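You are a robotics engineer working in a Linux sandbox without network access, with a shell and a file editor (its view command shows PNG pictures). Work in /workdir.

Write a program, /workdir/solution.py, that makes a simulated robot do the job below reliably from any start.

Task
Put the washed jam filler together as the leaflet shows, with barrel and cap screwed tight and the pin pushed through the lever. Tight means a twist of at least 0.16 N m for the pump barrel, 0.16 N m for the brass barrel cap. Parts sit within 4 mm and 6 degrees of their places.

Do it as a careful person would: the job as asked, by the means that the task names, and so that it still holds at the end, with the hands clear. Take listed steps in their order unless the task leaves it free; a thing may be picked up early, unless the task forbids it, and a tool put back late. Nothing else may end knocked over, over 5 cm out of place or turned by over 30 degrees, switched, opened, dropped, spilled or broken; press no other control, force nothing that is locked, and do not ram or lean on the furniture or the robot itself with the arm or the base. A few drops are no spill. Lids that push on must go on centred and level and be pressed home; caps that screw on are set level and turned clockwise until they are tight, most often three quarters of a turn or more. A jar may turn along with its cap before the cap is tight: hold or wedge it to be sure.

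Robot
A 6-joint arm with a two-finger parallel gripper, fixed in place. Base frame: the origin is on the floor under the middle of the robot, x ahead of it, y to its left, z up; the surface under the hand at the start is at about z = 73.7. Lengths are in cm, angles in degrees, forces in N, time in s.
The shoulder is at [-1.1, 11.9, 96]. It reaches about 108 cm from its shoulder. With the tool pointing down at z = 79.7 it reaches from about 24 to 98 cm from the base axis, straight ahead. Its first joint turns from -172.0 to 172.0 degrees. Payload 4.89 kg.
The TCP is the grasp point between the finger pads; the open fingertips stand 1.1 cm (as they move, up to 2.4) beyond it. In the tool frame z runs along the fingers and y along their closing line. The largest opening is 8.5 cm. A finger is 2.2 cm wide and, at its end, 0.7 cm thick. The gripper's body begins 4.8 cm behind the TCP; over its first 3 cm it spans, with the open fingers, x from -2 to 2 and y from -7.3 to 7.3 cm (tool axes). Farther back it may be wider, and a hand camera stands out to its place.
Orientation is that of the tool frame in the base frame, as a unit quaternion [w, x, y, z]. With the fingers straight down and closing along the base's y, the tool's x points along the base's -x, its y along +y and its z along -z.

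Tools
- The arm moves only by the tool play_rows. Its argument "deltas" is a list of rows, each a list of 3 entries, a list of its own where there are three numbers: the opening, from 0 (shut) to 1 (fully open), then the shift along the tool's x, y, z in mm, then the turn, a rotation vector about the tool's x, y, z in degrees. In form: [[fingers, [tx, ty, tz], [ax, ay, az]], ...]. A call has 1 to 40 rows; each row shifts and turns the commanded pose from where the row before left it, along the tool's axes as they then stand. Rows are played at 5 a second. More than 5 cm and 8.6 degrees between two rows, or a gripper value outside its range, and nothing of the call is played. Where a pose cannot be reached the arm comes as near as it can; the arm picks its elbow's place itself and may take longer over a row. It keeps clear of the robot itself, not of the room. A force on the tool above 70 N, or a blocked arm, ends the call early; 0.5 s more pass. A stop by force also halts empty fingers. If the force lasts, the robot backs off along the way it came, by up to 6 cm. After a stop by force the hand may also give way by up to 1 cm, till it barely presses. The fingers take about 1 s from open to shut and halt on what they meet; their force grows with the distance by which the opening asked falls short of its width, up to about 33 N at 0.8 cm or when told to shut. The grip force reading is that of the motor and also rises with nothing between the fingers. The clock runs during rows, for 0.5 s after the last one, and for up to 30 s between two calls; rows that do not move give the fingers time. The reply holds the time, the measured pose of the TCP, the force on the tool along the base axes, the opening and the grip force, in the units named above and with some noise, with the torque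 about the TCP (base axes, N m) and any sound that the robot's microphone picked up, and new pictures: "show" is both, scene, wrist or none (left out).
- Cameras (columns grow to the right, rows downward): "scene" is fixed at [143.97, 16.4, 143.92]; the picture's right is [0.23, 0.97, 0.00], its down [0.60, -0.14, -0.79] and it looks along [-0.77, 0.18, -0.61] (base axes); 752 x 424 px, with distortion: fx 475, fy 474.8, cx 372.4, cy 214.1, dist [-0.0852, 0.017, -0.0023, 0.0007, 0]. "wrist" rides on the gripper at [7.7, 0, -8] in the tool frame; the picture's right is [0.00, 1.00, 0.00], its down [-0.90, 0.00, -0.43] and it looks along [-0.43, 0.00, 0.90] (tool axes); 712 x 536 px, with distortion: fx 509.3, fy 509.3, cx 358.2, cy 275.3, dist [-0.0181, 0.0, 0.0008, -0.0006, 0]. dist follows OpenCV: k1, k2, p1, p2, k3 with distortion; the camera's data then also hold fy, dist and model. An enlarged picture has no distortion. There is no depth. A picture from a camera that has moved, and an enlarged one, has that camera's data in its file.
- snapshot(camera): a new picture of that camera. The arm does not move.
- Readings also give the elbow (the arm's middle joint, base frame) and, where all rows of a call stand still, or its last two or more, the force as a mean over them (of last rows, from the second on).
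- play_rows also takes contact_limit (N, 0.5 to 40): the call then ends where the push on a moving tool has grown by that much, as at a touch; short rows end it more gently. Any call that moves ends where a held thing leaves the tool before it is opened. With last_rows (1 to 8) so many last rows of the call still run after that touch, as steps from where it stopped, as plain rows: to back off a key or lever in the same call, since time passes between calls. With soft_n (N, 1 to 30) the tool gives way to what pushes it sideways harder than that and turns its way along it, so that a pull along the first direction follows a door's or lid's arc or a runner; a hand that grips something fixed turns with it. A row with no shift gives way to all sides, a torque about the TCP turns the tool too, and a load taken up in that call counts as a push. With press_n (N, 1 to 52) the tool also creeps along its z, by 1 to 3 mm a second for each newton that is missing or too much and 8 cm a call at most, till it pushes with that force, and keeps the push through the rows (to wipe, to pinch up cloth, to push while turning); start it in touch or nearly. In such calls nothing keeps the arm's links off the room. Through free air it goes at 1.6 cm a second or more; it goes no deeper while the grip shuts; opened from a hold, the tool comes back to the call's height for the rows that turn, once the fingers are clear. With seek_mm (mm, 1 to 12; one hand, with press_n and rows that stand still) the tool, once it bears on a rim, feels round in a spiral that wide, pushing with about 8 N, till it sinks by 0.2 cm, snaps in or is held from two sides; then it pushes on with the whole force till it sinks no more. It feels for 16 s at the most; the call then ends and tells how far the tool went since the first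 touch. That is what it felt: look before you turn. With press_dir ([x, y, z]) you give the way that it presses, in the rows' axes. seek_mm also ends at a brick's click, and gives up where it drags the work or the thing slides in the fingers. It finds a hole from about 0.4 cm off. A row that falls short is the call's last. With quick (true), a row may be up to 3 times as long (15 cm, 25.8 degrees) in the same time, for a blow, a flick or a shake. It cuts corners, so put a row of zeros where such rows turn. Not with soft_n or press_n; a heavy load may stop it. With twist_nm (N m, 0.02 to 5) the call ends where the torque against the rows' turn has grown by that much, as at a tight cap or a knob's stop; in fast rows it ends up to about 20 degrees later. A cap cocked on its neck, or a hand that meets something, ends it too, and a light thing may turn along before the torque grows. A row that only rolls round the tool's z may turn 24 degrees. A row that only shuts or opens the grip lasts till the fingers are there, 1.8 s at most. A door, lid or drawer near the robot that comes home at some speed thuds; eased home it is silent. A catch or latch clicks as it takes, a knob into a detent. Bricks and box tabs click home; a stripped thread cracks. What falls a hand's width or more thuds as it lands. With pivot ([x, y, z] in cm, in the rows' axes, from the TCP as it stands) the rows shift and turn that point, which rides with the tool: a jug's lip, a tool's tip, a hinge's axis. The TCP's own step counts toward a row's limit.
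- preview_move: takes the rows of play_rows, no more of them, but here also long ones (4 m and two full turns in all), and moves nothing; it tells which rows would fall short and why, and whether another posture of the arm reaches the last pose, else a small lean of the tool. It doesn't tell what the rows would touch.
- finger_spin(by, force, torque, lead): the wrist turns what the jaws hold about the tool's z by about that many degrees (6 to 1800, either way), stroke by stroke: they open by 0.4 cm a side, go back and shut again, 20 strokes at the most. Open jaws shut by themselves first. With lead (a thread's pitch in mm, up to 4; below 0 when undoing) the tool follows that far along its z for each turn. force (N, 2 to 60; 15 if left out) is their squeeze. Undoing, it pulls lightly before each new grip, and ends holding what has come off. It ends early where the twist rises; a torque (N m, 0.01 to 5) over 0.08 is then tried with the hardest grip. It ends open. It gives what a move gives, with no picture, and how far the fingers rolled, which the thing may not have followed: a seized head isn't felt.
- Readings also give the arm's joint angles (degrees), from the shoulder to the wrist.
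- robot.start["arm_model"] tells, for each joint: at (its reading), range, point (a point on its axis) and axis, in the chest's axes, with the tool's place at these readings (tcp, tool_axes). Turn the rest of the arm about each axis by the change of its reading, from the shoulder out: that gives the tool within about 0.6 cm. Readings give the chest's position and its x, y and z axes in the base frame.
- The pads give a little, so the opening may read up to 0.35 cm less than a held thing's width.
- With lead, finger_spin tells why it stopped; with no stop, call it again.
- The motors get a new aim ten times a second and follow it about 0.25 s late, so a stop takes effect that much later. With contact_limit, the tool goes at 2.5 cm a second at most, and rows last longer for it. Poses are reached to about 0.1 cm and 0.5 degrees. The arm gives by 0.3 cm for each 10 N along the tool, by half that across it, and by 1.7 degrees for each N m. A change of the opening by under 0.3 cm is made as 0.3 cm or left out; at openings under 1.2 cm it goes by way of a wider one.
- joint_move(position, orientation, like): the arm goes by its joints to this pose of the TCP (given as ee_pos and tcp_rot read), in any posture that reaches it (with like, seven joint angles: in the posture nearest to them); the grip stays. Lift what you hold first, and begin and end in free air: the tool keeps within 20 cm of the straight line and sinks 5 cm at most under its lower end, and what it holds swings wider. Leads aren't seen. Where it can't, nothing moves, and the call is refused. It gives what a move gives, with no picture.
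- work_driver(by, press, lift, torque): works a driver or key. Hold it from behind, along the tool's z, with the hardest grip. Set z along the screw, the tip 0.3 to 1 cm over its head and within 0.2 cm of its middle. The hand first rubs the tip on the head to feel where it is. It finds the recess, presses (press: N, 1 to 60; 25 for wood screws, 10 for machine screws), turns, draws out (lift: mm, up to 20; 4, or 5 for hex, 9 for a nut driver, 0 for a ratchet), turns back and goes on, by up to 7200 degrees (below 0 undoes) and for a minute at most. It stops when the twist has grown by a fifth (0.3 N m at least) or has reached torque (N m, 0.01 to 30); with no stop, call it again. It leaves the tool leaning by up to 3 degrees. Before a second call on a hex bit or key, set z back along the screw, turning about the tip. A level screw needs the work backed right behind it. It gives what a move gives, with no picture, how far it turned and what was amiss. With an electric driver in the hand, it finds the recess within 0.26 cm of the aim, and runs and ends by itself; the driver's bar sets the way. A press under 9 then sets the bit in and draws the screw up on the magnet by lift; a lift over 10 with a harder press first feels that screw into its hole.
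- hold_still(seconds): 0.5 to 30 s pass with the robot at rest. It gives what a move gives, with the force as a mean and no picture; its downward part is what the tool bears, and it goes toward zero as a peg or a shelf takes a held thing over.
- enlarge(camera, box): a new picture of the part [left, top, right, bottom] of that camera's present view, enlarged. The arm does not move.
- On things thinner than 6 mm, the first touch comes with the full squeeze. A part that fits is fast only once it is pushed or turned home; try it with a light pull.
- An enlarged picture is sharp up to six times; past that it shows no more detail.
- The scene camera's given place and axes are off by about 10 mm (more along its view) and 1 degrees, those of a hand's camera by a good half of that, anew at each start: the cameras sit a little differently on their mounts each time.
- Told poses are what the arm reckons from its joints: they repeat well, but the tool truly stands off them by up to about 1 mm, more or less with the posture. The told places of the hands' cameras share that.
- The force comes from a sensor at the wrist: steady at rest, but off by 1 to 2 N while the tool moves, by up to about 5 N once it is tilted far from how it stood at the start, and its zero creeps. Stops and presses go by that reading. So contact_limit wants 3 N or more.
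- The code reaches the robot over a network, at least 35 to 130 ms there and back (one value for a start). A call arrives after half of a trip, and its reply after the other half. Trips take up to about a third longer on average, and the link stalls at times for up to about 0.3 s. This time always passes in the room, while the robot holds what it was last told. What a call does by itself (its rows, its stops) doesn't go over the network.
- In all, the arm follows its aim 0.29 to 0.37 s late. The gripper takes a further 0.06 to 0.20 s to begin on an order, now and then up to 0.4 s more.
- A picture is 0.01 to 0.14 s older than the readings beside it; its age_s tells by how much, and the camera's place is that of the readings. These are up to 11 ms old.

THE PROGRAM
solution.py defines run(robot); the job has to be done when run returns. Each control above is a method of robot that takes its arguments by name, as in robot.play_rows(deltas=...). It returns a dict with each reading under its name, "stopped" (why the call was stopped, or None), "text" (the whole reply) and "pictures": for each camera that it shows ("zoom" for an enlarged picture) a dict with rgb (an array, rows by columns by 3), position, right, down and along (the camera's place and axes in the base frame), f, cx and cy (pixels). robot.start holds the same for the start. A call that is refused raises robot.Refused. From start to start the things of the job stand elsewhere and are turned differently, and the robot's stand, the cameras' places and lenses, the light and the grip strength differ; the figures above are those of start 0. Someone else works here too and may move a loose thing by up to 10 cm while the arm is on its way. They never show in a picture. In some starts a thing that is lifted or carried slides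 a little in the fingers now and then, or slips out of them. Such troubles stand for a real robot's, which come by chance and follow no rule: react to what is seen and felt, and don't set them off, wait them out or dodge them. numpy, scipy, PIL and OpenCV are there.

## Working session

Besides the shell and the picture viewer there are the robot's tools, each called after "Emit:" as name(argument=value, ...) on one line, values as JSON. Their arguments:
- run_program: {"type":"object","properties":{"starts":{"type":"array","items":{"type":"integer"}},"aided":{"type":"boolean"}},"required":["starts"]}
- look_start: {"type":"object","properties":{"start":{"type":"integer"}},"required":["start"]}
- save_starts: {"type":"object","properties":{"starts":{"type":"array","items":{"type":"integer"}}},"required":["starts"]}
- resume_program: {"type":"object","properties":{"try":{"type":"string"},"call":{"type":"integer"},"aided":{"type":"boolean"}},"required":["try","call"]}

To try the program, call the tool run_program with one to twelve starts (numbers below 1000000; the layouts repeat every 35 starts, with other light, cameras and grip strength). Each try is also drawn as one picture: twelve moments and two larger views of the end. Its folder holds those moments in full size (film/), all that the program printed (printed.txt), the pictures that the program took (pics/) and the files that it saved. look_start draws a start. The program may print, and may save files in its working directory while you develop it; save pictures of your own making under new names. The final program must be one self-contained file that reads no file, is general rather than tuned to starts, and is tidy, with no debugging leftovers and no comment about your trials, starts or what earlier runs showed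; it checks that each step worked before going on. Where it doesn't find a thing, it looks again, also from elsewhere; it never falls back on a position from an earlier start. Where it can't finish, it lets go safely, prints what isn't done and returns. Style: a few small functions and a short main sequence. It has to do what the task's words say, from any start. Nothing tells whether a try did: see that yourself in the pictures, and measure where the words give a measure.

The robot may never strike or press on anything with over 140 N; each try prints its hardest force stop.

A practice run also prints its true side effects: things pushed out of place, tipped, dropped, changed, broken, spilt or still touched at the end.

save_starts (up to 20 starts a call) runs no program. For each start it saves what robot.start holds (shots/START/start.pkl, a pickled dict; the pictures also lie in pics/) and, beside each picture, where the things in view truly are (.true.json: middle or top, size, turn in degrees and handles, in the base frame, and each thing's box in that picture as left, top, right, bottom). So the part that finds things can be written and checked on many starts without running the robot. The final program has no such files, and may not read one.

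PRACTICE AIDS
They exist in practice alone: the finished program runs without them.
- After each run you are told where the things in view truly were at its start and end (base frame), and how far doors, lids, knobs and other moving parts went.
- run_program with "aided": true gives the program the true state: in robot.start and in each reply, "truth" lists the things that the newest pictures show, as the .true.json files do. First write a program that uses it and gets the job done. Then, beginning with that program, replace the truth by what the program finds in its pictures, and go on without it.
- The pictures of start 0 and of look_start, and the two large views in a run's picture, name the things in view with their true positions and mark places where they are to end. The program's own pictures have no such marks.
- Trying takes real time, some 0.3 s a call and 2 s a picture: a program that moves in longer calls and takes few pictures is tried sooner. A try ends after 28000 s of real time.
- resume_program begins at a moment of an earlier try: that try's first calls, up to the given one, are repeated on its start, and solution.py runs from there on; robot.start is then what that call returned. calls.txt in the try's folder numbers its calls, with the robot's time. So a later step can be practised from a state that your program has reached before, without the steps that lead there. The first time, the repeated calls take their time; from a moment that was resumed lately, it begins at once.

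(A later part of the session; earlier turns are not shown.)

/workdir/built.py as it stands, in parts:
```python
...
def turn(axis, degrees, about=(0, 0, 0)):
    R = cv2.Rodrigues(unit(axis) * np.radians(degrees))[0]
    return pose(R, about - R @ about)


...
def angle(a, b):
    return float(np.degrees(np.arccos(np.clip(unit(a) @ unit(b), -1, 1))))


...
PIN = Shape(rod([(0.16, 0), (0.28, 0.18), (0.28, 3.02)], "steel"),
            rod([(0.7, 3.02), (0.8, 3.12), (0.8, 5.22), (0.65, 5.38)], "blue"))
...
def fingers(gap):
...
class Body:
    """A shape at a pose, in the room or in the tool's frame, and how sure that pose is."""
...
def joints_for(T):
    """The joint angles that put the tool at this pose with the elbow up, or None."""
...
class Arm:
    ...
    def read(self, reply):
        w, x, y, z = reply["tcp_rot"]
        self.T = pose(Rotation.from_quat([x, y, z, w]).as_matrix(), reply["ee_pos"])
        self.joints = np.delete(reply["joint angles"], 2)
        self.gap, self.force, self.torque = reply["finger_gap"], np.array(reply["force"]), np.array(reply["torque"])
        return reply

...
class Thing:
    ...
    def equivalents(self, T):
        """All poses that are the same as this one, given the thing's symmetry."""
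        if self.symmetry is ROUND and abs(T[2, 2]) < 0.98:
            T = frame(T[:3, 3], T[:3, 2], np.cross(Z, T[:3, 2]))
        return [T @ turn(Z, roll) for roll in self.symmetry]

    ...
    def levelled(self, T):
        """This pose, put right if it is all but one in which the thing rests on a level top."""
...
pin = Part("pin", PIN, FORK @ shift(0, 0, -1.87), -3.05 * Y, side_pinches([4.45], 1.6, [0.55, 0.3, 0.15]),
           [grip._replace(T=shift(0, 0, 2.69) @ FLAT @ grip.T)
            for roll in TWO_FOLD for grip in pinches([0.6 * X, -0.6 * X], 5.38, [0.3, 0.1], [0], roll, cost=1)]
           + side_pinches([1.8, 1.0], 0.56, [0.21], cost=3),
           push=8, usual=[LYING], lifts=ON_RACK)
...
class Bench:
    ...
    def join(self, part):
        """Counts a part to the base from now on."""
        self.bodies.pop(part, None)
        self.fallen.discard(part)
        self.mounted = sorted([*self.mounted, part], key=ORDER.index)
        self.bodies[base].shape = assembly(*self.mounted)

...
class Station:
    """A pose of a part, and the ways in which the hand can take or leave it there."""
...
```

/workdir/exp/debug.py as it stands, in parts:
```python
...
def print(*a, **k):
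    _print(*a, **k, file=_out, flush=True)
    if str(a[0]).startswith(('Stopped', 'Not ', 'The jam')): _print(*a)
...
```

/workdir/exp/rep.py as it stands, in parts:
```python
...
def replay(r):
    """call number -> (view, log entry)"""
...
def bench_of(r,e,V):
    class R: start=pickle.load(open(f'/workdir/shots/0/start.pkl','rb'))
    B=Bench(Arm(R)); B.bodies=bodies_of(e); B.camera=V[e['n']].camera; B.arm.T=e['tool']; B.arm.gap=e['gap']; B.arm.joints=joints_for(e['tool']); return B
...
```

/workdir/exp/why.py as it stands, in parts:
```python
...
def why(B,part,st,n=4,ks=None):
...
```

```bash
cd /workdir && cat src/e_parts.py src/b_models.py; cat exp/w27.py
```

```text
# ---------------------------------------------------------------- how things lie, are held and go in

UPRIGHT, LYING, FLAT, UPSIDE_DOWN = np.eye(4), turn(Y, 90), turn(X, 90), turn(Y, 180)
ROUND, TWO_FOLD = range(0, 360, 10), (0, 180)
ON_RACK = (-0.2, 1.6)
ASKEW = (0.5, 0.5, 0.8, 10, 10, 5)  # the doubt about a fallen thing's pose
Grip = collections.namedtuple("Grip", "T width cost")


def pinches(points, width, bites, pitches, roll=0, cost=0.0):
    """Grips in a part's frame. Pitch 0 comes from its top end; the fingertips pass the point by the bite."""
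    return [Grip(turn(Z, roll) @ shift(point) @ turn(Y, 180 + pitch) @ shift(0, 0, bite - fingertip(width)),
                 width, cost + 2 * (bites[0] - bite)) for point in points for bite in bites for pitch in pitches]


def side_pinches(heights, width, depths, roll=0, cost=0.0):
    """Grips across a thin part that lies low. The pads' leading corners pass its axis by the depth."""
    grips = []
    for (rank, height), depth, lean, flip in itertools.product(enumerate(heights), depths, both_ways(0, 14, 28, 42, 54), TWO_FOLD):
        slope, side = np.tan(np.radians(abs(lean) + 0.01)), np.sign(lean + 0.01)
        touch = min(depth * (slope + 1 / slope), 2.2 * np.hypot(1, slope))
        corner = shift(depth, 0, height + side * (touch / 2 - depth * slope))
        grips.append(Grip(turn(Z, roll) @ corner @ turn(Y, 90 + lean) @ shift(1.1 * side, 0, -fingertip(width)) @ turn(Z, flip),
                          width, cost + 0.4 * rank + 3 * (depths[0] - depth)))
    return grips


def both_ways(*pitches):
    return sorted({sign * pitch for pitch in pitches for sign in (-1, 1)}, key=abs)


class Thing:
    """Something on the table: the attitudes it is usually found in, and how high over the table."""

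    def __init__(self, name, shape, usual=(UPRIGHT,), lifts=(0,), symmetry=(0,), unusual=()):
        self.name, self.shape, self.lifts, self.symmetry = name, shape, lifts, symmetry
        self.usual = [resting(shape, T) for T in usual]
        self.rests = self.usual + [resting(shape, T) for T in unusual]
        self.rolls = (0, 90) if symmetry is TWO_FOLD else (0,)
        self.slants = [resting(shape, turn(Y, pitch) @ turn(Z, roll)) for pitch in range(0, 181, 18) for roll in self.rolls]
        lean = 6 if lifts is ON_RACK else 0.15
        self.doubt = (0.5, 0.5, 0.03 + max(lifts) / 2, lean, lean, 5)

    def is_round(self, rest):
        """Whether it looks the same from all sides in this attitude."""
        return self.symmetry is ROUND and abs(rest[2, 2]) > 0.98

    def lookalikes(self, T):
        """This pose, and those that it is easily taken for from afar."""
        return [T @ turn(X, flip, self.shape.middle) @ turn(Z, roll) for flip in TWO_FOLD for roll in self.rolls]

    def equivalents(self, T):
        """All poses that are the same as this one, given the thing's symmetry."""
        if self.symmetry is ROUND and abs(T[2, 2]) < 0.98:
            T = frame(T[:3, 3], T[:3, 2], np.cross(Z, T[:3, 2]))
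        return [T @ turn(Z, roll) for roll in self.symmetry]

    def nearest(self, T, other):
        """Of all poses that are the same as T, the one that is turned most like the other."""
        if self.symmetry is ROUND:
            return frame(T[:3, 3], T[:3, 2], other[:3, 1])
        return min(self.equivalents(T), key=lambda same: apart(same, other)[1])

    def miss(self, A, B, view=None):
        """How far apart two poses are as far as the job cares. A single view can't judge depth."""
        a, b = (apply(T, self.shape.points(1.0)) for T in (A, self.nearest(B, A)))
        misses = b - a if view is None else np.cross(b - a, unit(a - view.told[:3, 3]))[view.shows(a)]
        return np.mean(np.linalg.norm(misses, axis=1)) if len(misses) else np.inf

    def levelled(self, T):
        """This pose, put right if it is all but one in which the thing rests on a level top."""
        if self is spring and T[2, 2] < 0:
            T = self.lookalikes(T)[1]
        for rest in () if self is nozzle else self.rests:
            axis = unit(T[:3, 2] * [1, 1, 0]) * np.hypot(*rest[:2, 2]) + rest[2, 2] * Z
            if angle(T[:3, 2], axis) < 5 and self.symmetry is ROUND and abs(rest[0, 2] * rest[2, 2]) < 0.01:
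                return swing(T[:3, 2], axis, apply(T, self.shape.middle)) @ T
        return T


class Part(Thing):
    """A part of the filler: its seat on the base, the way out of that seat, and its grips.

    The spare grips serve only to set it down in a handier pose. It is pressed home with the push, and its
    thread takes it down the last stretch of that length.
    """

    def __init__(self, name, shape, seat, out, grips, spare_grips=(), symmetry=ROUND, push=0, thread=0, **more):
        super().__init__(name, shape, symmetry=symmetry, **more)
        self.push, self.thread = push, thread
        self.seat, self.out, self.grips, self.seating = seat, np.array(out, float), [*grips, *spare_grips], len(grips)


FROM_TOP = both_ways(0, 12, 24, 36)

base = Thing("base", BASE, lifts=(-1.5, 1.5))
rack = Thing("drying rack", RACK)
stand = Thing("hopper stand", STAND, symmetry=ROUND)
table = Thing("table", TABLE)
leaflet = Part("leaflet", LEAFLET, None, Z,
               [grip._replace(T=BOARD @ shift(x, 30.1, -0.2) @ turn(X, -90) @ grip.T) for x in both_ways(0, 9, 19)
                for roll in TWO_FOLD for grip in pinches([-1.2 * Z], 0.35, [0.8], both_ways(0, 20, 40, 60), roll)],
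               symmetry=(0,))

pan = Part("drip pan", PAN, TRAY, 0.4 * Z,
           pinches([1.2 * Z], 5.56, [0.6, 0.35], FROM_TOP, roll=90),
           pinches([1.2 * Z], 7.18, [0.6], FROM_TOP, cost=1.5) + pinches([0.6 * Z], 7.18, [0.6], [180], cost=1.5)
           + pinches([(x, 0, 0.9) for x in (-1.5, 1.5)], 5.56, [0], both_ways(45, 90, 135, 150, 180), roll=90, cost=1),
           symmetry=TWO_FOLD, unusual=[UPSIDE_DOWN, FLAT])
nozzle = Part("nozzle", NOZZLE, PORT @ shift(0, 0, -2.2), -2.2 * Y,
              side_pinches([3.6], 2.28, [0.8, 0.5]) + side_pinches([5.7, 7.2], 0.86, [0.8, 0.5, 0.25], cost=0.6),
              side_pinches([0.7], 1.18, [0.5], cost=2) + side_pinches([8.6], 0.86, [0.25], cost=2),
              push=7, usual=[LYING], lifts=ON_RACK)
valve = Part("valve", VALVE, shift(0, 0, 5.9), 1.2 * Z,
             pinches([2.5 * Z], 1.2, [0.6, 0.3], FROM_TOP) + side_pinches([2.75, 3.1], 1.2, [0.4, 0.2], cost=1),
             side_pinches([1.35], 2.42, [0.5], cost=2), unusual=[turn(Y, 110), turn(Y, 70)])
spring = Part("spring", SPRING, shift(0, 0, 7.08), 2 * Z,
              pinches([2.2 * Z], 3.7, [0.9], FROM_TOP) + pinches([2 * Z], 3.7, [0.7], both_ways(40, 50), cost=0.5),
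              pinches([1.8 * Z], 3.7, [0.7], both_ways(70, 90, 110, 135, 180)), unusual=[LYING])
barrel = Part("barrel", BARREL, shift(0, 0, 5.9), 4.8 * Z, pinches([5 * Z], 4.9, [0.9], [0]),
              pinches([4 * Z], 4.9, [1.3], both_ways(25, 35, 45, 55, 70, 90, 110, 135)),
              thread=0.66, usual=[LYING], unusual=[UPRIGHT, UPSIDE_DOWN])
piston = Part("piston", PISTON, shift(0, 0, 10.75), 2.3 * Z,
              pinches([4.4 * Z], 1.2, [1], FROM_TOP) + side_pinches([4.2], 1.2, [0.6, 0.3], cost=1),
              pinches([0.8 * Z], 3.9, [0.6], both_ways(90, 135, 160), cost=1),
              unusual=[LYING, turn(Y, 108)])
cap = Part("cap", CAP, shift(0, 0, 11.8), 4.6 * Z, pinches([0.9 * Z], 5.56, [0.6], [0]),
           pinches([0.9 * Z], 5.56, [0.3, 0], both_ways(0, 12, 24, 36, 45, 90), cost=0.6)
           + pinches([0.8 * Z], 5.56, [0.3, 0], both_ways(135, 145, 180), cost=0.6),
           thread=0.75, unusual=[UPSIDE_DOWN, LYING])
lever = Part("lever", LEVER, shift(FORK[:3, 3]) @ LYING, 2.2 * Z,
             side_pinches([6.2, 7.8, 4.6, 9.2, 2.8], 0.96, [0.55, 0.3]),
             side_pinches([6.2, 9.2, 3.2], 1.18, [0.45, 0.2], roll=90),
             symmetry=TWO_FOLD, usual=[LYING, FLAT], lifts=ON_RACK)
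pin = Part("pin", PIN, FORK @ shift(0, 0, -1.87), -3.05 * Y, side_pinches([4.45], 1.6, [0.55, 0.3, 0.15]),
           [grip._replace(T=shift(0, 0, 2.69) @ FLAT @ grip.T)
            for roll in TWO_FOLD for grip in pinches([0.6 * X, -0.6 * X], 5.38, [0.3, 0.1], [0], roll, cost=1)]
           + side_pinches([1.8, 1.0], 0.56, [0.21], cost=3),
           push=8, usual=[LYING], lifts=ON_RACK)
hopper = Part("hopper", HOPPER, SOCKET @ shift(0, 0, 5.98), 1.4 * Z,
              pinches([(0, 5, 10.8), (0, -5, 10.8)], 0.42, [1.2], both_ways(0, 15, 30)),
              pinches([2.3 * Z], 4.8, [0.6], both_ways(100, 120, 140, 160), cost=2),
              push=5, usual=[UPRIGHT, turn(Y, 63)], lifts=(0, 0.5), unusual=[LYING, UPSIDE_DOWN])
lid = Part("lid", LID, SOCKET @ shift(0, 0, 17.36), 0.7 * Z, pinches([2.2 * Z], 2.1, [0.9, 0.6], FROM_TOP),
           [Grip(frame((3.4 + fingertip(0.93), 0, 0.47), -X, side * Z), 0.93, 2) for side in (1, -1)],
           push=15, unusual=[turn(Y, 153), turn(Y, 30)])

ORDER = [pan, nozzle, valve, spring, barrel, piston, cap, lever, pin, hopper, lid]
THINGS = [rack, hopper, stand, lid, cap, pan, valve, lever, pin, piston, barrel, nozzle, spring]


@functools.cache
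def seated_solids(part):
    return [Solid(s.profile, s.colour, s.half, part.seat @ s.at, drawn=False) for s in part.shape.solids]


def assembly(*parts):
    """The base with these parts on it. They hide it, but their own edges are not looked for."""
    return Shape(*BASE.solids, *[solid for part in parts for solid in seated_solids(part)])


# ---------------------------------------------------------------- the things of the job

def wire_ring(radius, height, wire):
    around = np.radians(np.arange(0, 360, 30))
    return Solid(np.c_[radius + wire * np.cos(around), height + wire * np.sin(around)], "steel")


# Places on the base, whose origin is on the table under the barrel's axis.
PORT = shift(0, -5.7, 4.52) @ turn(X, 90)
FORK = shift(-7.5, 0, 17.1) @ turn(X, 90)
SOCKET = shift(0, 9.51, 0)
TRAY = shift(0, -10.11, 1.1)

TABLE_HALF, TABLE_HEIGHT = np.array([60, 31]), 73.7
TABLE = Shape(block((-60, 60), (-31, 31), (-3, 0), "wood"))
BASE = Shape(
    block((-10.02, 5.98), (-14.18, 13.53), (0.1, 1.09), "steel", 0.15),
    block((-2.98, 2.98), (-3.47, 12.49), (1.09, 5.89), "steel", 0.15),
    Solid([(0.85, 5.89), (1.96, 5.89), (1.96, 6.93), (1.8, 7.09), (0.95, 7.09), (0.85, 6.99)], "steel"),
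    Solid([(1.75, 5.89), (2.4, 5.89), (2.4, 7.34), (1.9, 7.34), (1.75, 7.19)], "steel", at=SOCKET),
    Solid([(0.63, -2.23), (1.26, -2.23), (1.26, 0), (0.78, 0), (0.63, -0.15)], "steel", at=PORT),
    tube(0.04, 0.37, 0, 0.32, "black", half=(2.9, 3.7), at=TRAY),
    block((-8.69, -6.31), (-1.14, 1.14), (1.09, 16.15), "steel", 0.15),
    block((-8.69, -8.45), (-0.55, 0.55), (16.15, 17.39), "steel"),
    tube(0.42, 1.19, 0.55, 1.15, "steel", at=FORK),
    tube(0.42, 1.19, -1.15, -0.55, "steel", at=FORK))
RACK = Shape(
    block((-10, 10), (-8.5, 8.5), (0, 0.5), "green", 0.12),
    *[block((x - a, x + a), (y - b, y + b), (0.5, top), "green") for x, y, a, b, top in [
        (-5.6, 6.0, 0.25, 0.8, 2.5), (2.0, 6.0, 0.25, 0.8, 2.5), (-4.05, -1.35, 0.78, 0.25, 2.7),
        (-4.05, -5.35, 1.3, 0.25, 2.1), (5.55, 1.1, 1.05, 0.25, 2.3), (5.55, -5.95, 0.88, 0.25, 2.6)]])
STAND = Shape(rod([(4.5, 0), (4.5, 0.5), (2.2, 0.5), (2.2, 1.5), (1.83, 1.5), (1.83, 0.5)], "green"))
BOARD = shift(0, -9.65, 0.55) @ turn(X, 60)
LEAFLET = Shape(
    block((-21, 21), (0, 30.1), (-0.4, 0), "white", at=BOARD),
    block((-21, 21), (-9, 9.65), (0, 0.3), "white"),
    block((-14, 14), (1, 18), (0, 4), "white", at=shift(0, 9.65, 0) @ turn(X, 104), drawn=False))

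PAN = Shape(rod([(0.21, 0), (0.35, 0.04), (0.45, 0.14), (0.49, 0.28), (0.49, 1.81), (0.29, 1.81), (0.29, 0.2)], "black",
                half=(2.28, 3.08)))
NOZZLE = Shape(rod([(0.48, 0), (0.59, 0.11), (0.59, 2.2), (1.14, 2.2), (1.14, 4.02), (0.43, 4.25),
                    (0.43, 8.6), (0.26, 9.6)], "steel"))
VALVE = Shape(rod([(0.72, 0), (0.8, 0.08), (0.8, 1.2), (1.21, 1.2), (1.21, 1.5), (1.05, 1.7), (0.6, 1.7),
                   (0.6, 3.1), (0.5, 3.2)], "red"))
SPRING = Shape(wire_ring(1.59, 3.5, 0.11), tube(1.52, 1.66, 0, 3.33, "steel"))
BARREL = Shape(Solid([(2.1, 0), (2.45, 0), (2.45, 5.96), (2.28, 5.96), (2.28, 7), (2.1, 7)], "steel"))
PISTON = Shape(rod([(1.85, 0), (1.95, 0.1), (1.95, 0.68)], "white"), rod([(1.95, 0.68), (1.95, 0.98)], "black"),
               rod([(1.95, 0.98), (1.95, 1.55)], "white"), rod([(0.6, 1.55), (0.6, 5.6), (0.5, 5.7)], "steel"))
CAP = Shape(Solid([(2.35, 0), (2.78, 0), (2.78, 1.6), (2.66, 1.71), (0.65, 1.71), (0.65, 1.1), (2.35, 1.1)], "yellow"))
LEVER = Shape(tube(0.42, 0.9, -0.5, 0.5, "steel", at=turn(X, 90)),
              block((-0.59, 0.59), (-0.48, 0.48), (0.75, 10.55), "steel"),
              rod([(0.87, 10.55), (1.03, 15.0), (0.72, 15.5)], "black"))
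PIN = Shape(rod([(0.16, 0), (0.28, 0.18), (0.28, 3.02)], "steel"),
            rod([(0.7, 3.02), (0.8, 3.12), (0.8, 5.22), (0.65, 5.38)], "blue"))
HOPPER = Shape(Solid([(1.3, 0), (1.69, 0), (1.69, 1.36), (2.4, 1.36), (2.4, 3.4), (5.2, 6.8), (5.2, 12), (4.9, 12),
                      (4.9, 6.9), (1.3, 3.4)], "white"))
LID = Shape(rod([(4.8, 0), (4.8, 0.62), (5.4, 0.62), (5.4, 0.93)], "yellow"),
            rod([(1.05, 0.93), (1.05, 3.1), (0.85, 3.3)], "black"))


# The plate that the arm stands on and the mast behind it, in the robot's frame.
PEDESTAL = Shape(block((-12, 17), (-21, 15), (70, 81), "black"), rod([(2.5, 81), (2.5, 170)], "black", at=shift(-6.3, -15.4, 0)))


def blanket(height):
    """The space over the table in which things may stand that have not been seen yet."""
    return Shape(block((-58, 58), (-29, 29), (0, height), "wood"))


def fingertip(gap):
    """How far the fingertips stand beyond the TCP at this opening."""
    return np.sqrt(32.5 - (gap / 2 - 0.55) ** 2) - 3.36


@functools.lru_cache(128)
def fingers(gap):
    y, tip, solids = gap / 2, fingertip(gap), []
    knee, hinge = np.array([0, y + 1.9, tip - 4.5]), np.array([0, 6.1, -6.3 - 0.36 * gap])
    for side in (np.eye(4), turn(Z, 180)):
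        solids += [block((-1.1, 1.1), (y, y + 0.73), (tip - 3.7, tip), "black", at=side),
                   block((-0.8, 0.8), (y + 0.7, y + 1.42), (tip - 3.7, tip - 0.55), "black", at=side, drawn=False),
                   block((-1.95, 1.95), (y + 0.1, y + 1.5), (tip - 5.6, tip - 3.65), "black", at=side, drawn=False),
                   block((-1.4, 1.4), (-0.75, 0.75), (-0.7, np.linalg.norm(hinge - knee) + 0.7), "black",
                         at=side @ frame(knee, hinge - knee, Y), drawn=False)]
    return Shape(*solids)


PALM = Shape(block((-2, 2), (-4.2, 4.2), (-9, -4.8), "black"),
             block((-3, 3), (-3.8, 3.8), (-10, -6.8), "black"),
             rod([(4, -20), (4, -8.5)], "black"),
             block((-5.8, -3), (-1.8, 1.8), (-12, -7.2), "black"),
             block((3, 10.6), (-1.9, 1.9), (-11.8, -7.2), "black"))
exec(open('/workdir/exp/why.py').read())
exec(open('/workdir/exp/cases.py').read())
def d(m): return m and (round(m.cost,1),round(m.taking.cost,1),m.taking.grip.width,[k for k,g in enumerate(pin.grips) if g is m.taking.grip],round(m.taking.grip.cost,2),round(angle(m.taking.tool[:3,2],-Z)),round(90-angle(m.taking.tool[:3,1],Z)),joints_for(m.taking.tool))
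for r,ns in (('033_start132',(420,430)),('023_start27',(460,))):
  V,E=replay(r)
  for n in ns:
    B=bench_of(r,E[n],V)
    for p in E[n]['mounted']: B.join(globals()[p])
    B.bodies[pin].T=pin.levelled(B.bodies[pin].T); t=time.time(); print(n,B.bodies[pin].middle,d(plan_move(B,pin)),round(time.time()-t))
    why(B,pin,Station(B,pin,B.bodies[pin].T,rolls=[0,5]),6)
    for t in (hopper,lid,rack):
        b=B.bodies.pop(t); print(' without',t.name,d(plan_move(B,pin)),(shoving_stroke(B,pin) or [0,0])[1]); B.bodies[t]=b
```

```bash
cd /workdir && cat src/a_geometry.py; cat exp/debug.py; cat exp/cases.py; cat build.sh
```

```text
"""Puts the jam filler together. Lengths are in cm, angles in degrees, forces in N.

Every part has a small solid model. The models are fitted to the edges in the cameras' pictures to
tell where a part lies or how it sits in the fingers, and they keep the arm's moves clear.
"""
import collections
import contextlib
import copy
import functools
import itertools

import cv2
import numpy as np
from scipy.spatial.transform import Rotation

X, Y, Z = np.eye(3)


class Failed(Exception):
    """A step did not work out."""


class Lost(Failed):
    """A part was not found anywhere on the table."""


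# ---------------------------------------------------------------- poses

def unit(v):
    return np.asarray(v, float) / (np.linalg.norm(v, axis=-1, keepdims=True) + 1e-12)


def pose(rotation=np.eye(3), place=(0, 0, 0)):
    T = np.eye(4)
    T[:3, :3], T[:3, 3] = rotation, place
    return T


def shift(*place):
    return pose(place=np.hstack(place))


def turn(axis, degrees, about=(0, 0, 0)):
    R = cv2.Rodrigues(unit(axis) * np.radians(degrees))[0]
    return pose(R, about - R @ about)


def inv(T):
    return pose(T[:3, :3].T, -T[:3, :3].T @ T[:3, 3])


def apply(T, points):
    return np.asarray(points) @ T[:3, :3].T + T[:3, 3]


def rotvec(T):
    return Rotation.from_matrix(T[:3, :3]).as_rotvec()


def angle(a, b):
    return float(np.degrees(np.arccos(np.clip(unit(a) @ unit(b), -1, 1))))


def apart(A, B):
    """Distance and angle between two poses."""
    cosine = (np.sum(A[:3, :3] * B[:3, :3]) - 1) / 2
    return np.linalg.norm(A[:3, 3] - B[:3, 3]), np.degrees(np.arccos(np.clip(cosine, -1, 1)))


def heading(degrees):
    return np.array([np.cos(np.radians(degrees)), np.sin(np.radians(degrees)), 0])


def frame(place, z, y):
    """The pose with this z axis and a y axis as near to y as can be."""
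    x = unit(np.cross(y, z))
    return pose(np.c_[x, np.cross(unit(z), x), unit(z)], place)


def swing(a, b, about=(0, 0, 0)):
    """The least turn that takes direction a to direction b."""
    return turn(np.cross(a, b) + 1e-9 * np.cross(a, [1, 2, 3]), angle(a, b), about)


def upright(T):
    return swing(T[:3, 2], Z, T[:3, 3]) @ T


def between(A, B, step, step_degrees):
    """Poses on the straight way from A (left out) to B."""
    length, degrees = apart(A, B)
    count, axis = int(max(length / step, degrees / step_degrees)) + 1, rotvec(inv(A) @ B)
    return [shift((B - A)[:3, 3] * k) @ A @ turn(axis, degrees * k) for k in np.arange(1, count + 1) / count]


# ---------------------------------------------------------------- solids

class Solid:
    """A profile of (radius, height) points, anticlockwise, swept round a point or a rectangle."""

    def __init__(self, profile, colour, half=(0, 0), at=np.eye(4), drawn=True):
        self.profile, self.half = np.array(profile, float), np.array(half, float)
        self.colour, self.at, self.back, self.drawn = colour, at, inv(at), drawn
        self.sides = np.roll(self.profile, -1, 0) - self.profile
        self.normals = unit(self.sides[:, ::-1] * [1, -1])
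        low, high = self.profile.min(0), self.profile.max(0)
        self.middle = apply(at, [0, 0, (low[1] + high[1]) / 2])
        self.radius = np.hypot(np.linalg.norm(half) + high[0], (high[1] - low[1]) / 2)

    def _field(self):
        """The signed distance to the profile, as a table with its first cell and cell size."""
        cell = max(0.02, np.ptp(self.profile, axis=0).max() / 400)
        low = np.array([0, self.profile[:, 1].min()]) - 0.5
        corners = np.where((self.profile[:, :1] == 0) & [True, False], -1, self.profile)
        inside = np.zeros(((self.profile.max(0) + 0.5 - low) / cell).astype(int)[::-1], np.uint8)
        cv2.fillPoly(inside, [np.round((corners - low) / cell).astype(np.int32)], 1)
        depth = np.maximum(cv2.distanceTransform(inside, cv2.DIST_L2, 5) - 1, 0)
        return (cv2.distanceTransform(1 - inside, cv2.DIST_L2, 5) - depth) * cell, low, cell

    def distance(self, points):
        table, low, cell = self._field
        p = apply(self.back, points)
        out = np.maximum(np.abs(p[:, :2]) - self.half, 0)
        r, z = (np.hypot(out[:, 0], out[:, 1]) - low[0]) / cell, (p[:, 2] - low[1]) / cell
        i, j = np.minimum(r, table.shape[1] - 1), np.clip(z, 0, table.shape[0] - 1)
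        near = table[(j + 0.5).astype(int), (i + 0.5).astype(int)]
        beyond = np.hypot(r - i, z - j) * cell
        return np.where(beyond > 0, np.sqrt(near ** 2 + beyond * (beyond + 1)), near)

    def ring(self, radius, spacing):
        """Points of the swept outline at this radius, and their outward directions."""
        count = max(4, 4 * round(2 * np.pi * radius / spacing / 4))
        a = (np.arange(count) + 0.5) * 2 * np.pi / count
        outward = np.c_[np.cos(a), np.sin(a)]
        feet, outward = [np.sign(outward) * self.half], [outward]
        for k, sign in itertools.product((0, 1), (-1, 1)):
            count = round(2 * self.half[1 - k] / spacing)
            along = ((np.arange(count) + 0.5) / max(count, 1) * 2 - 1)[:, None] * np.eye(2)[1 - k]
            feet.append((along + sign * np.eye(2)[k]) * self.half)
            outward.append(np.tile(sign * np.eye(2)[k], (count, 1)))
        return np.vstack(feet) + radius * np.vstack(outward), np.vstack(outward)

    @functools.lru_cache(256)
    def skin(self, spacing, start=0.0):
        """Points all over the surface, and their normals."""
        points, normals = [np.zeros((0, 3))], [np.zeros((0, 3))]
        for corner, side, normal in zip(self.profile, self.sides, self.normals):
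            count = int(np.ceil(np.linalg.norm(side) / spacing - start))
            for r, z in corner + np.outer((np.arange(count) + start) / max(count, 1), side):
                if r > 0:
                    xy, out = self.ring(r, spacing)
                    points.append(np.c_[xy, np.full(len(xy), z)])
                    normals.append(np.c_[out * normal[0], np.full(len(xy), normal[1])])
            if (corner[0] == 0) != (corner[0] + side[0] == 0):
                x, y = np.meshgrid(*[np.linspace(-h, h, int(2 * h / spacing) + 3)[1:-1] for h in self.half])
                points.append(np.c_[x.ravel(), y.ravel(), np.full(x.size, corner[1])])
                normals.append(np.tile([0, 0, normal[1]], (x.size, 1)))
        return apply(self.at, np.vstack(points)), np.vstack(normals) @ self.at[:3, :3].T

    @functools.lru_cache(256)
    def _rims(self, spacing):
        """Per point of the profile's swept corners: place, tangent, both normals, sharpness."""
        rows = []
        for (r, z), after, before in zip(self.profile, self.normals, np.roll(self.normals, 1, 0)):
            if r > 0:
                xy, out = self.ring(r, spacing if self.half.any() else min(spacing, r * 0.6))
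                one = np.ones(len(xy))
                row = np.c_[xy, z * one, -out[:, 1], out[:, 0], 0 * one, out * before[0], before[1] * one,
                            out * after[0], after[1] * one, (before @ after < 0.8) * one]
                rows.append(row[4:] if self.half.any() and r < spacing else row)
        return np.split(np.vstack(rows), [3, 6, 9, 12], axis=1)

    def edges(self, eye, spacing):
        """Points and tangents of the creases and outlines that face the eye."""
        eye = apply(self.back, eye)
        p, tangent, before, after, sharp = self._rims(spacing)
        one, other = np.sum((eye - p) * before, 1) > 0, np.sum((eye - p) * after, 1) > 0
        keep = (one != other) | (one & (sharp[:, 0] > 0))
        points, tangents = [p[keep]], [tangent[keep]]
        feet = {(a * self.half[0], b * self.half[1]) for a in (-1, 1) for b in (-1, 1)}
        for corner, side, normal in zip(self.profile, self.sides, self.normals):
            count = round(np.hypot(*side) / spacing)
            if count == 0 or abs(normal[0]) < 0.1 or corner[0] == 0:
                continue
            r, z = (corner + np.outer((np.arange(count) + 0.5) / count, side)).T
            for foot, sign in itertools.product(feet, (-1, 1)):
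                ex, ey = eye[:2] - foot
                cosine = (corner @ normal - eye[2] * normal[1]) / (normal[0] * np.hypot(ex, ey) + 1e-9)
                if abs(cosine) < 1:
                    a = np.arctan2(ey, ex) + sign * np.arccos(cosine)
                    out = np.array([np.cos(a), np.sin(a)])
                    if min(out * foot) >= 0:
                        points.append(np.column_stack([foot + r[:, None] * out, z]))
                        tangents.append(np.tile(unit([*(out * side[0]), side[1]]), (count, 1)))
        return apply(self.at, np.vstack(points)), np.vstack(tangents) @ self.at[:3, :3].T


def rod(outline, colour, **more):
    """A turned solid without a bore."""
    return Solid([(0, outline[0][1]), *outline, (0, outline[-1][1])], colour, **more)


def tube(inner, outer, low, high, colour, **more):
    return Solid([(inner, low), (outer, low), (outer, high), (inner, high)], colour, **more)


def block(xs, ys, zs, colour, bevel=0.0, at=np.eye(4), drawn=True):
    r, low, high = bevel or 0.03, min(zs), max(zs)
    arc = [(r * np.cos(a), r - r * np.sin(a)) for a in np.radians([90, 60, 30, 0])] if bevel else [(r, 0)]
    return rod([(a, low + b) for a, b in arc] + [(a, high - b) for a, b in arc[::-1]], colour, drawn=drawn,
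               half=(np.ptp(xs) / 2 - r, np.ptp(ys) / 2 - r), at=at @ shift(np.mean(xs), np.mean(ys), 0))


class Shape:
    """Solids that are fixed to each other."""

    def __init__(self, *solids):
        self.solids = solids
        points = self.points(1.0)
        self.middle = (points.min(0) + points.max(0)) / 2
        self.radius = np.linalg.norm(points - self.middle, axis=1).max()
        self.spacing = np.clip(round(self.radius / 25, 2), 0.12, 0.4)

    def edge_count(self):
        """How many edge points a free view of it has."""
        return len(self.edges(self.middle + [30, 20, 40], self.spacing)[0])

    @functools.lru_cache(128)
    def points(self, spacing):
        return np.vstack([solid.skin(spacing)[0] for solid in self.solids])

    def distance(self, points):
        return np.min([solid.distance(points) for solid in self.solids], axis=0)

    def hides(self, points, eye):
        """Which points lie behind this shape as seen from the eye."""
        ray = unit(eye - points)
        nearest = np.sum((self.middle - points) * ray, 1)
        chord = self.radius ** 2 - np.sum((points + ray * nearest[:, None] - self.middle) ** 2, 1)
        half = np.sqrt(np.maximum(chord, 0))
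        gone = np.maximum(nearest - half, 0.08)
        end = np.minimum(nearest + half, np.linalg.norm(eye - points, axis=1))
        hidden, live = np.zeros(len(points), bool), np.flatnonzero(gone < end)
        while len(live):
            d = self.distance(points[live] + ray[live] * gone[live, None])
            hidden[live] = d < -0.015
            gone[live] += np.maximum(d, np.clip(gone[live] * 0.3, 0.06, 0.25))
            live = live[~hidden[live] & (gone[live] < end[live])]
        return hidden

    def edges(self, eye, spacing):
        found = [solid.edges(eye, spacing) for solid in self.solids if solid.drawn]
        points, tangents = (np.vstack(column) for column in zip(*found))
        seen = ~self.hides(points, eye)
        return points[seen], tangents[seen]


# ======== development only
import pickle, traceback, time
np.set_printoptions(precision=2, suppress=True, linewidth=200)
_out = open('log.txt', 'w'); _print = print
def print(*a, **k):
    _print(*a, **k, file=_out, flush=True)
    if str(a[0]).startswith(('Stopped', 'Not ', 'The jam')): _print(*a)
NAME = {v: k for k, v in list(globals().items()) if isinstance(v, Thing)}
class Spy:
    def __init__(s, r): s.r = r; s.start = r.start; s.Refused = r.Refused; s.n = 0; s.truth = {}
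    def __getattr__(s, name):
        def f(**kw):
            r = getattr(s.r, name)(**kw); s.n += 1; s.last = r
            for t in r.get('truth', []): s.truth[t['name']] = t
            o = {k: (np.round(v, 2).tolist()) for k, v in kw.items() if k not in ('deltas', 'camera', 'box', 'show')}
            extra = [l for l in r['text'].split('\n') if l.split(':')[0] not in ('time_s','ee_pos','tcp_rot','force','torque','finger_gap','grip_force','joint angles','elbow','chest position','chest axes','mean force','truth','stops so far','hardest press of base, trunk or arm so far',"joints allow a turn about the tool's z of")]
            if name != 'enlarge' and 'ee_pos' in r:
                print(f"  #{s.n} t{r['time_s']:.0f} {name[:4]}{len(kw.get('deltas', []))} {o or ''} p{r['ee_pos']} F{r.get('mean force', r['force'])} M{r['torque']} g{r['finger_gap']}/{r['grip_force']}", ' '.join(extra)[:260])
            return r
        return f
LOG = []; MARK = {}
def wrap(owner, name, after=None, before=None):
    g = owner if isinstance(owner, dict) else None
    f = g[name] if g else getattr(owner, name)
    def w(*a, **k):
        b = before(*a, **k) if before else None
        t = time.process_time(); r = f(*a, **k); w.t = time.process_time() - t
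        if after: after(r, b, w.t, *a, **k)
        return r
    g.__setitem__(name, w) if g else setattr(owner, name, w)
def ps(T): return f"{T[:3,3]} z{T[:3,2]} x{T[:3,0]}"
def state(b): return dict(camera=b.camera.T, bodies={NAME[k]: v.T for k, v in b.bodies.items()}, held=b.held and b.held.T, mounted=[NAME[k] for k in b.mounted])
def _look(v, _, t, b):
    n = b.arm.robot.n; LOG.append(dict(n=n, tool=v.tool, gap=b.arm.gap, part=CUR[0], truth=dict(b.arm.robot.truth), fallen=[NAME[k] for k in b.fallen], **state(b))); v.n = n; print(f'  #{n} look')
CUR = [None]
G = globals()
wrap(Bench, 'look', _look)
TN=dict(pan='black drip pan',nozzle='filling nozzle',valve='red valve',spring='pump spring',barrel='pump barrel',piston='white piston',cap='brass barrel cap',lever='pump lever',pin='pivot pin',hopper='jam hopper',lid='orange hopper lid',base='jam filler base',leaflet='jam filler leaflet',rack='green drying rack',stand='green hopper stand')
def _tr(b, thing, body):
    t = b.arm.robot.truth.get(TN[NAME[thing]])
    return f"err {np.linalg.norm(body.middle - t['centre']):.1f}" if t else ''
wrap(Bench, 'find', lambda r, _, t, b, thing, views, *a: print(f' fit {NAME[thing]} {r[0].likeness:.2f} {r[0].middle} z{r[0].T[:3,2]}', [v.n for v in views], 'sifted' * views[0].sifted, _tr(b, thing, r[0]), [round(x.likeness, 2) for x in r[1:3]], f'{t:.0f}s'))
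LAST = [None]
wrap(Bench, 'refine', lambda r, *a: LAST.__setitem__(0, r))
wrap(Bench, 'sees', lambda r, _, t, b, thing, *a: print(f' fit {NAME[thing]} {LAST[0].likeness:.2f} {LAST[0].middle} z{LAST[0].T[:3,2]} [{b.arm.robot.n}]', r, _tr(b, thing, b.bodies[thing])))
wrap(Bench, 'calibrate_on_base', lambda r, _, t, b, views, blend: print(' camera', b.camera.T[:3, 3], np.degrees(rotvec(b.camera.T)), 'hand', blend.hand[0].T[:3, 3], 'base', ps(b.bodies[base].T), [round(support(sight([b.bodies[base]], [v], .1, ())), 2) for v in views]))
wrap(G, 'plan_move', lambda r, _, t, b, part: print(f' plan {t:.1f}s', *([f'cost {h.cost:.1f} open {h.opening:.1f} tilt {angle(h.tool[:3,2],-Z):.0f} q{joints_for(h.tool).round()}' for h in r[1:3]] + [r.taking.grip.T[:3, 3], 'stopover' if r.stopover is not None else ''] if r else ['NONE'])))
wrap(G, 'shoving_stroke', lambda r, _, t, b, part: print(' SHOVE', r and r[1]))
def _fit(r, old, t, bodies, views, *a, **k):
    b = bodies[0]
    if len(views) == 1 and 'free' not in k and len(b.shape.solids) > 9:
        print('   base', f'{r:.2f} moved', (b.T - old)[:3, 3])
wrap(G, 'fit', _fit, lambda bodies, *a, **k: bodies[0].T)
def _check(r, old, t, l, view):
    d = lambda e: f"{e[0]:.2f} {apply(e[1], l.shape.middle) - apply(old, l.shape.middle)} {np.degrees(rotvec(e[1] @ inv(old))).round(1)}"
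    best = max(r[1:], key=lambda e: e[0]); print('   held', d(r[0]), 'SLID' if best[0] > r[0][0] else 'loose', d(best), f'{t:.1f}s')
wrap(Load, 'check', _check, lambda l, v: l.T)
def _mount(b, step, part):
    if step is not build_up_to: return
    CUR[0] = NAME[part]; print('==', NAME[part], 'after call', b.arm.robot.n); MARK[NAME[part]] = dict(n=b.arm.robot.n, **state(b)); pickle.dump(MARK, open('mark.pkl', 'wb'))
wrap(G, 'persist', None, _mount)
wrap(G, 'advance', None, lambda b, part: CUR.__setitem__(0, NAME[part]))
REF = []
wrap(Bench, 'refine', lambda r, _, t, b, thing, T, *a: REF.append(f'{NAME[thing]} {r.likeness:.2f}/{thing.miss(T, r.T):.2f}'))
wrap(Bench, 'review', lambda r, old, t, b: print(' review', [v.n for v in r], *REF[:1], *REF[1:][-5:], *['LOOSE ' + NAME[p] for p in old if p not in b.mounted]), lambda b: REF.clear() or b.mounted)
_run = run
def run(robot):
    try: _run(Spy(robot))
    except Exception: print(traceback.format_exc()); _print(traceback.format_exc()[-200:])
    finally: pickle.dump(LOG, open('log.pkl', 'wb'))
exec(open('/workdir/exp/crop.py').read())
import re
def fits(r,name=None):
    """logged finds: (name, likeness, middle, z, view numbers, err)"""
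    out=[]
    for l in open(rundir(r)+'/log.txt'):
        if l.startswith(' fit '+(name or '')):
            m=re.findall(r'\[([^\]]*)\]',l); e=re.search(r'err ([\d.]+)',l)
            out.append((l.split()[1],float(l.split()[2]),np.array(m[0].split(),float),np.array(m[1].split(),float),[int(a) for a in m[2].split(',')],float(e.group(1)) if e else None))
    return out
cd /workdir && cat src/[a-z]_*.py $@ > solution.py && python3 -m py_compile solution.py && wc -l solution.py
```

```bash
cd /workdir && ./build.sh && cat exp/why.py && cat exp/crop.py | head -60 && time python3 exp/w27.py 2>&1 | head -40
```

```text
1914 solution.py
__name__='x'
exec(open('/workdir/exp/p1.py').read())
def why(B,part,st,n=4,ks=None):
    res=[]; names={id(b):t.name for t,b in B.bodies.items()}
    for k,o in st.options.items():
        if ks and k not in ks: continue
        for e,tool in o:
            g=part.grips[k]; r=[]; op=max(g.width+.7,1.5)
            for nm,P,w in (('shut',tool,g.width),('at',tool,op),('lift',shift(st.lift)@tool,g.width),('lift2',shift(st.lift/2)@tool,g.width),('back',tool@shift(0,0,-5),op),('back2',tool@shift(0,0,-2),op)):
                qq=joints_for(P)
                for b in B.obstacles(part)+[Body(part.shape,st.T)]*(nm=='at'): r.append((-9 if qq is None else round(float(min(B.gaps(qq,w,[b]))),2),nm,names.get(id(b),'self/ped')))
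            res.append((min(r),round(angle(tool[:3,2],-Z)),k,round(e,1),joints_for(tool).round()))
    res.sort(key=lambda r:-r[0][0]); print(part.name,len(res))
    for r in res[:n]: print('    ',*r)
__name__='x'
exec(open('/workdir/exp/rep.py').read())
def crop(v,b,size=380,others=(),raw=False,rad=None,mid=None):
    c=apply(v.to_lens(b),b.shape.middle if mid is None else mid); r=v.f*(rad or b.shape.radius*1.1)/c[2]; u=v.pixels(c); k=size/2/r
    M=np.array([[k,0,size/2-k*u[0]],[0,k,size/2-k*u[1]]]); im=cv2.warpAffine(v.rgb,M,(size,size),flags=cv2.INTER_CUBIC)
    for s in [] if raw else sight([b],[v],.1,others):
        Q,m,bb=s.match(.03)
        for p,w in zip(v.pixels(Q)@M[:,:2].T+M[:,2],bb): cv2.circle(im,tuple(np.round(p*16).astype(int)),9,(0,255,255) if w>.35 else (255,0,255),-1,cv2.LINE_AA,4)
    return im
420 [70.47 80.69 74.41] None 2
pin 428
     (-0.02, 'at', 'table') 46 75 4.7 [ 34.  88.  14. 127.  50.  98.]
     (-0.04, 'at', 'table') 46 93 4.7 [ 34.  87.  17. 128.  50.  97.]
     (-0.12, 'at', 'table') 50 13 2.9 [ 36.  87.  22. 145.  52.  99.]
     (-0.12, 'at', 'table') 48 13 3.4 [ 36.  89.  15. 135.  52.  99.]
     (-0.12, 'at', 'table') 50 31 3.3 [ 36.  86.  23. 145.  52.  99.]
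     (-0.12, 'at', 'table') 48 31 3.7 [ 36.  88.  16. 135.  52.  99.]
 without hopper None 0
 without lid None 0
 without drying rack None 0
430 [70.47 80.71 74.36] None 2
pin 420
     (-0.08, 'at', 'table') 46 93 4.9 [ 34.  88.  13. 125.  50.  95.]
     (-0.12, 'at', 'table') 53 13 3.1 [ 36.  86.  26. 151.  52.  97.]
     (-0.12, 'at', 'table') 50 13 3.0 [ 36.  87.  21. 143.  52.  98.]
     (-0.12, 'at', 'table') 48 13 3.4 [ 36.  90.  12. 133.  51.  98.]
     (-0.12, 'at', 'table') 53 31 3.4 [ 36.  85.  27. 152.  52.  97.]
     (-0.12, 'at', 'table') 50 31 3.3 [ 36.  87.  22. 143.  52.  98.]
 without hopper None 0
 without lid None 0
 without drying rack None 0
460 [70.49 80.67 73.96] (np.float64(16.3), np.float64(6.2), 0.56, [93], 3.4, 46, 20, array([ 33.74,  87.3 ,  16.24, 128.19,  50.2 ,  97.09])) 12
pin 424
     (-0.02, 'at', 'table') 48 75 4.5 [ 34.  85.  23. 138.  51.  97.]
     (-0.02, 'at', 'table') 46 75 4.7 [ 34.  89.  14. 127.  50.  98.]
     (-0.02, 'at', 'table') 48 93 4.6 [ 34.  84.  25. 139.  51.  97.]
     (-0.02, 'at', 'table') 46 93 4.7 [ 34.  87.  16. 128.  50.  97.]
     (-0.06, 'at', 'table') 48 49 3.9 [ 36.  88.  16. 136.  52.  99.]
     (-0.12, 'at', 'table') 47 86 3.8 [ 38.  79.  41. 163.  69. -82.]
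 without hopper (np.float64(16.3), np.float64(6.2), 0.56, [93], 3.4, 46, 20, array([ 33.74,  87.3 ,  16.24, 128.19,  50.2 ,  97.09])) 0
 without lid (np.float64(16.3), np.float64(6.2), 0.56, [93], 3.4, 46, 20, array([ 33.74,  87.3 ,  16.24, 128.19,  50.2 ,  97.09])) 0
 without drying rack (np.float64(16.3), np.float64(6.2), 0.56, [93], 3.4, 46, 20, array([ 33.74,  87.3 ,  16.24, 128.19,  50.2 ,  97.09])) 0
real	1m53.480s
user	1m53.812s
sys	0m0.068s
```

```bash
cd /workdir && cat > exp/w27b.py <<'E'
exec(open('/workdir/exp/why.py').read())
exec(open('/workdir/exp/cases.py').read())
r,n='033_start132',420
V,E=replay(r)
B=bench_of(r,E[n],V)
for p in E[n]['mounted']: B.join(globals()[p])
B.bodies[pin].T=pin.levelled(B.bodies[pin].T)
T=B.bodies[pin].T; print(T, B.bodies[table].T[:3,3], Body(PIN,T).foot)
st=Station(B,pin,T,rolls=[0,5])
print({k:len(o) for k,o in st.options.items()})
why(B,pin,st,10,range(54,62))
for k in (54,55):
  for same in pin.equivalents(T):
    tool=same@pin.grips[k].T
    if tool[2,2]<-.3: print(k,round(angle(tool[:3,2],-Z)),tool[:3,2],tool[:3,3],joints_for(tool),joints_for(tool@turn(Z,180)),Body(fingers(5.38),tool).foot-B.bodies[table].T[2,3])
import pickle
pickle.dump(({t.name:b.T for t,b in B.bodies.items()}),open('/tmp/b132.pkl','wb'))
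E
time python3 exp/w27b.py
```

```text
[[ 0.18 -0.87 -0.47 71.73]
 [ 0.09 -0.46  0.88 78.31]
 [-0.98 -0.2   0.   74.41]
 [ 0.    0.    0.    1.  ]] [30.83 68.14 73.7 ] 73.61406991753863
{54: 7, 55: 7, 56: 7, 57: 7, 58: 7, 59: 7, 60: 6, 61: 6, 0: 6, 1: 6, 4: 8, 5: 8, 18: 7, 19: 7, 22: 8, 23: 8, 36: 7, 37: 7, 40: 8, 41: 8, 62: 8, 63: 8, 64: 5, 65: 5, 66: 9, 67: 9, 80: 8, 81: 8, 82: 6, 83: 6, 84: 9, 85: 9, 6: 8, 7: 8, 24: 8, 25: 8, 42: 8, 43: 8, 68: 9, 69: 9, 86: 9, 87: 9, 12: 7, 13: 7, 30: 7, 31: 7, 48: 7, 49: 7, 74: 8, 75: 8, 92: 8, 93: 8, 14: 3, 15: 3, 32: 3, 33: 3, 50: 3, 51: 3, 76: 5, 77: 5, 94: 5, 95: 5}
pin 54
     (-5.76, 'at', 'leaflet') 45 57 2.9 [ 47.  83.  31. 157. 104.  14.]
     (-5.76, 'at', 'leaflet') 45 59 3.8 [  47.   83.   31.  157.  104. -166.]
     (-5.82, 'at', 'leaflet') 40 57 2.7 [ 47.  83.  28. 149. 102.  15.]
     (-5.82, 'at', 'leaflet') 40 59 3.6 [  47.   83.   28.  149.  102. -165.]
     (-5.91, 'at', 'leaflet') 45 56 2.7 [ 47.  83.  30. 157. 104.  14.]
     (-5.91, 'at', 'leaflet') 45 58 3.7 [  47.   83.   30.  157.  104. -166.]
     (-5.96, 'at', 'leaflet') 50 57 2.8 [ 48.  84.  33. 165. 105.  13.]
     (-5.96, 'at', 'leaflet') 50 59 3.8 [  48.   84.   33.  165.  105. -167.]
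     (-5.98, 'at', 'leaflet') 40 56 2.5 [ 47.  83.  27. 149. 102.  15.]
     (-5.98, 'at', 'leaflet') 40 58 3.4 [  47.   83.   27.  149.  102. -165.]
54 70 [ 0.83  0.44 -0.34] [69.3  80.07 75.53] [ 48.66  94.22  23.74 186.7  109.38   7.36] None 0.14012560696434662
54 60 [ 0.76  0.41 -0.5 ] [69.49 80.17 75.74] [ 48.17  87.84  29.93 176.17 107.39  10.42] [  48.17   87.84   29.93  176.17  107.39 -169.58] 0.12956525846189493
54 50 [ 0.68  0.36 -0.64] [69.71 80.29 75.92] [ 47.54  84.61  29.44 162.37 104.87  12.87] [  47.54   84.61   29.44  162.37  104.87 -167.13] 0.13671945588738765
54 40 [ 0.57  0.3  -0.77] [69.95 80.41 76.04] [ 46.83  84.91  22.   145.35 101.99  14.66] [  46.83   84.91   22.    145.35  101.99 -165.34] 0.16137082257223767
54 30 [ 0.44  0.23 -0.87] [70.21 80.55 76.12] None None 0.2027703392139273
54 20 [ 0.3   0.16 -0.94] [70.48 80.69 76.14] None None 0.25966010244844995
54 10 [ 0.15  0.08 -0.98] [70.74 80.83 76.12] None None 0.3303115456075574
54 0 [-0.  0. -1.] [71.   80.97 76.04] None None 0.41257761955127137
54 10 [-0.15 -0.08 -0.98] [71.24 81.1  75.91] None None 0.12193373242065775
54 20 [-0.3  -0.16 -0.94] [71.46 81.21 75.73] None None -0.1507640695332384
54 30 [-0.44 -0.23 -0.87] [71.65 81.31 75.52] None None -0.3972296607815622
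54 40 [-0.57 -0.3  -0.77] [71.8  81.39 75.27] None None -0.6099743090518643
54 50 [-0.68 -0.36 -0.64] [71.91 81.45 75.  ] None None -0.7825338758604516
54 60 [-0.76 -0.41 -0.5 ] [71.98 81.49 74.7 ] None None -0.9096652260891886
54 70 [-0.83 -0.44 -0.34] [72.  81.5 74.4] None None -0.9875055379929876
55 70 [ 0.83  0.44 -0.34] [69.14 79.98 75.6 ] [ 48.7   93.63  24.93 187.3  109.42   7.37] None 0.20852963562806792
55 60 [ 0.76  0.41 -0.5 ] [69.34 80.09 75.84] [ 48.21  87.35  30.85 176.6  107.43  10.44] [  48.21   87.35   30.85  176.6   107.43 -169.56] 0.22956525846046816
55 50 [ 0.68  0.36 -0.64] [69.58 80.21 76.04] [ 47.58  84.13  30.29 162.72 104.89  12.89] [  47.58   84.13   30.29  162.72  104.89 -167.11] 0.26527697782330506
55 40 [ 0.57  0.3  -0.77] [69.84 80.35 76.2 ] [ 46.86  84.36  22.93 145.74 102.01  14.68] [  46.86   84.36   22.93  145.74  102.01 -165.32] 0.3145797111947246
55 30 [ 0.44  0.23 -0.87] [70.12 80.5  76.29] None None 0.3759754199696488
55 20 [ 0.3   0.16 -0.94] [70.42 80.66 76.33] None None 0.447598626604659
55 10 [ 0.15  0.08 -0.98] [70.71 80.82 76.31] None None 0.5272730962092425
55 0 [-0.  0. -1.] [71.   80.97 76.24] None None 0.6125776195507768
55 10 [-0.15 -0.08 -0.98] [71.27 81.11 76.1 ] None None 0.31889528302289705
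55 20 [-0.3  -0.16 -0.94] [71.52 81.24 75.92] None None 0.03717445462403646
55 30 [-0.44 -0.23 -0.87] [71.73 81.36 75.69] None None -0.2240245800242633
55 40 [-0.57 -0.3  -0.77] [71.91 81.45 75.42] None None -0.45676542042735946
55 50 [-0.68 -0.36 -0.64] [72.04 81.52 75.13] None None -0.6539763539221184
55 60 [-0.76 -0.41 -0.5 ] [72.13 81.57 74.8 ] None None -0.8096652260879011
55 70 [-0.83 -0.44 -0.34] [72.16 81.59 74.47] None None -0.9191015093263104
real	0m2.903s
user	0m3.234s
sys	0m0.127s
```

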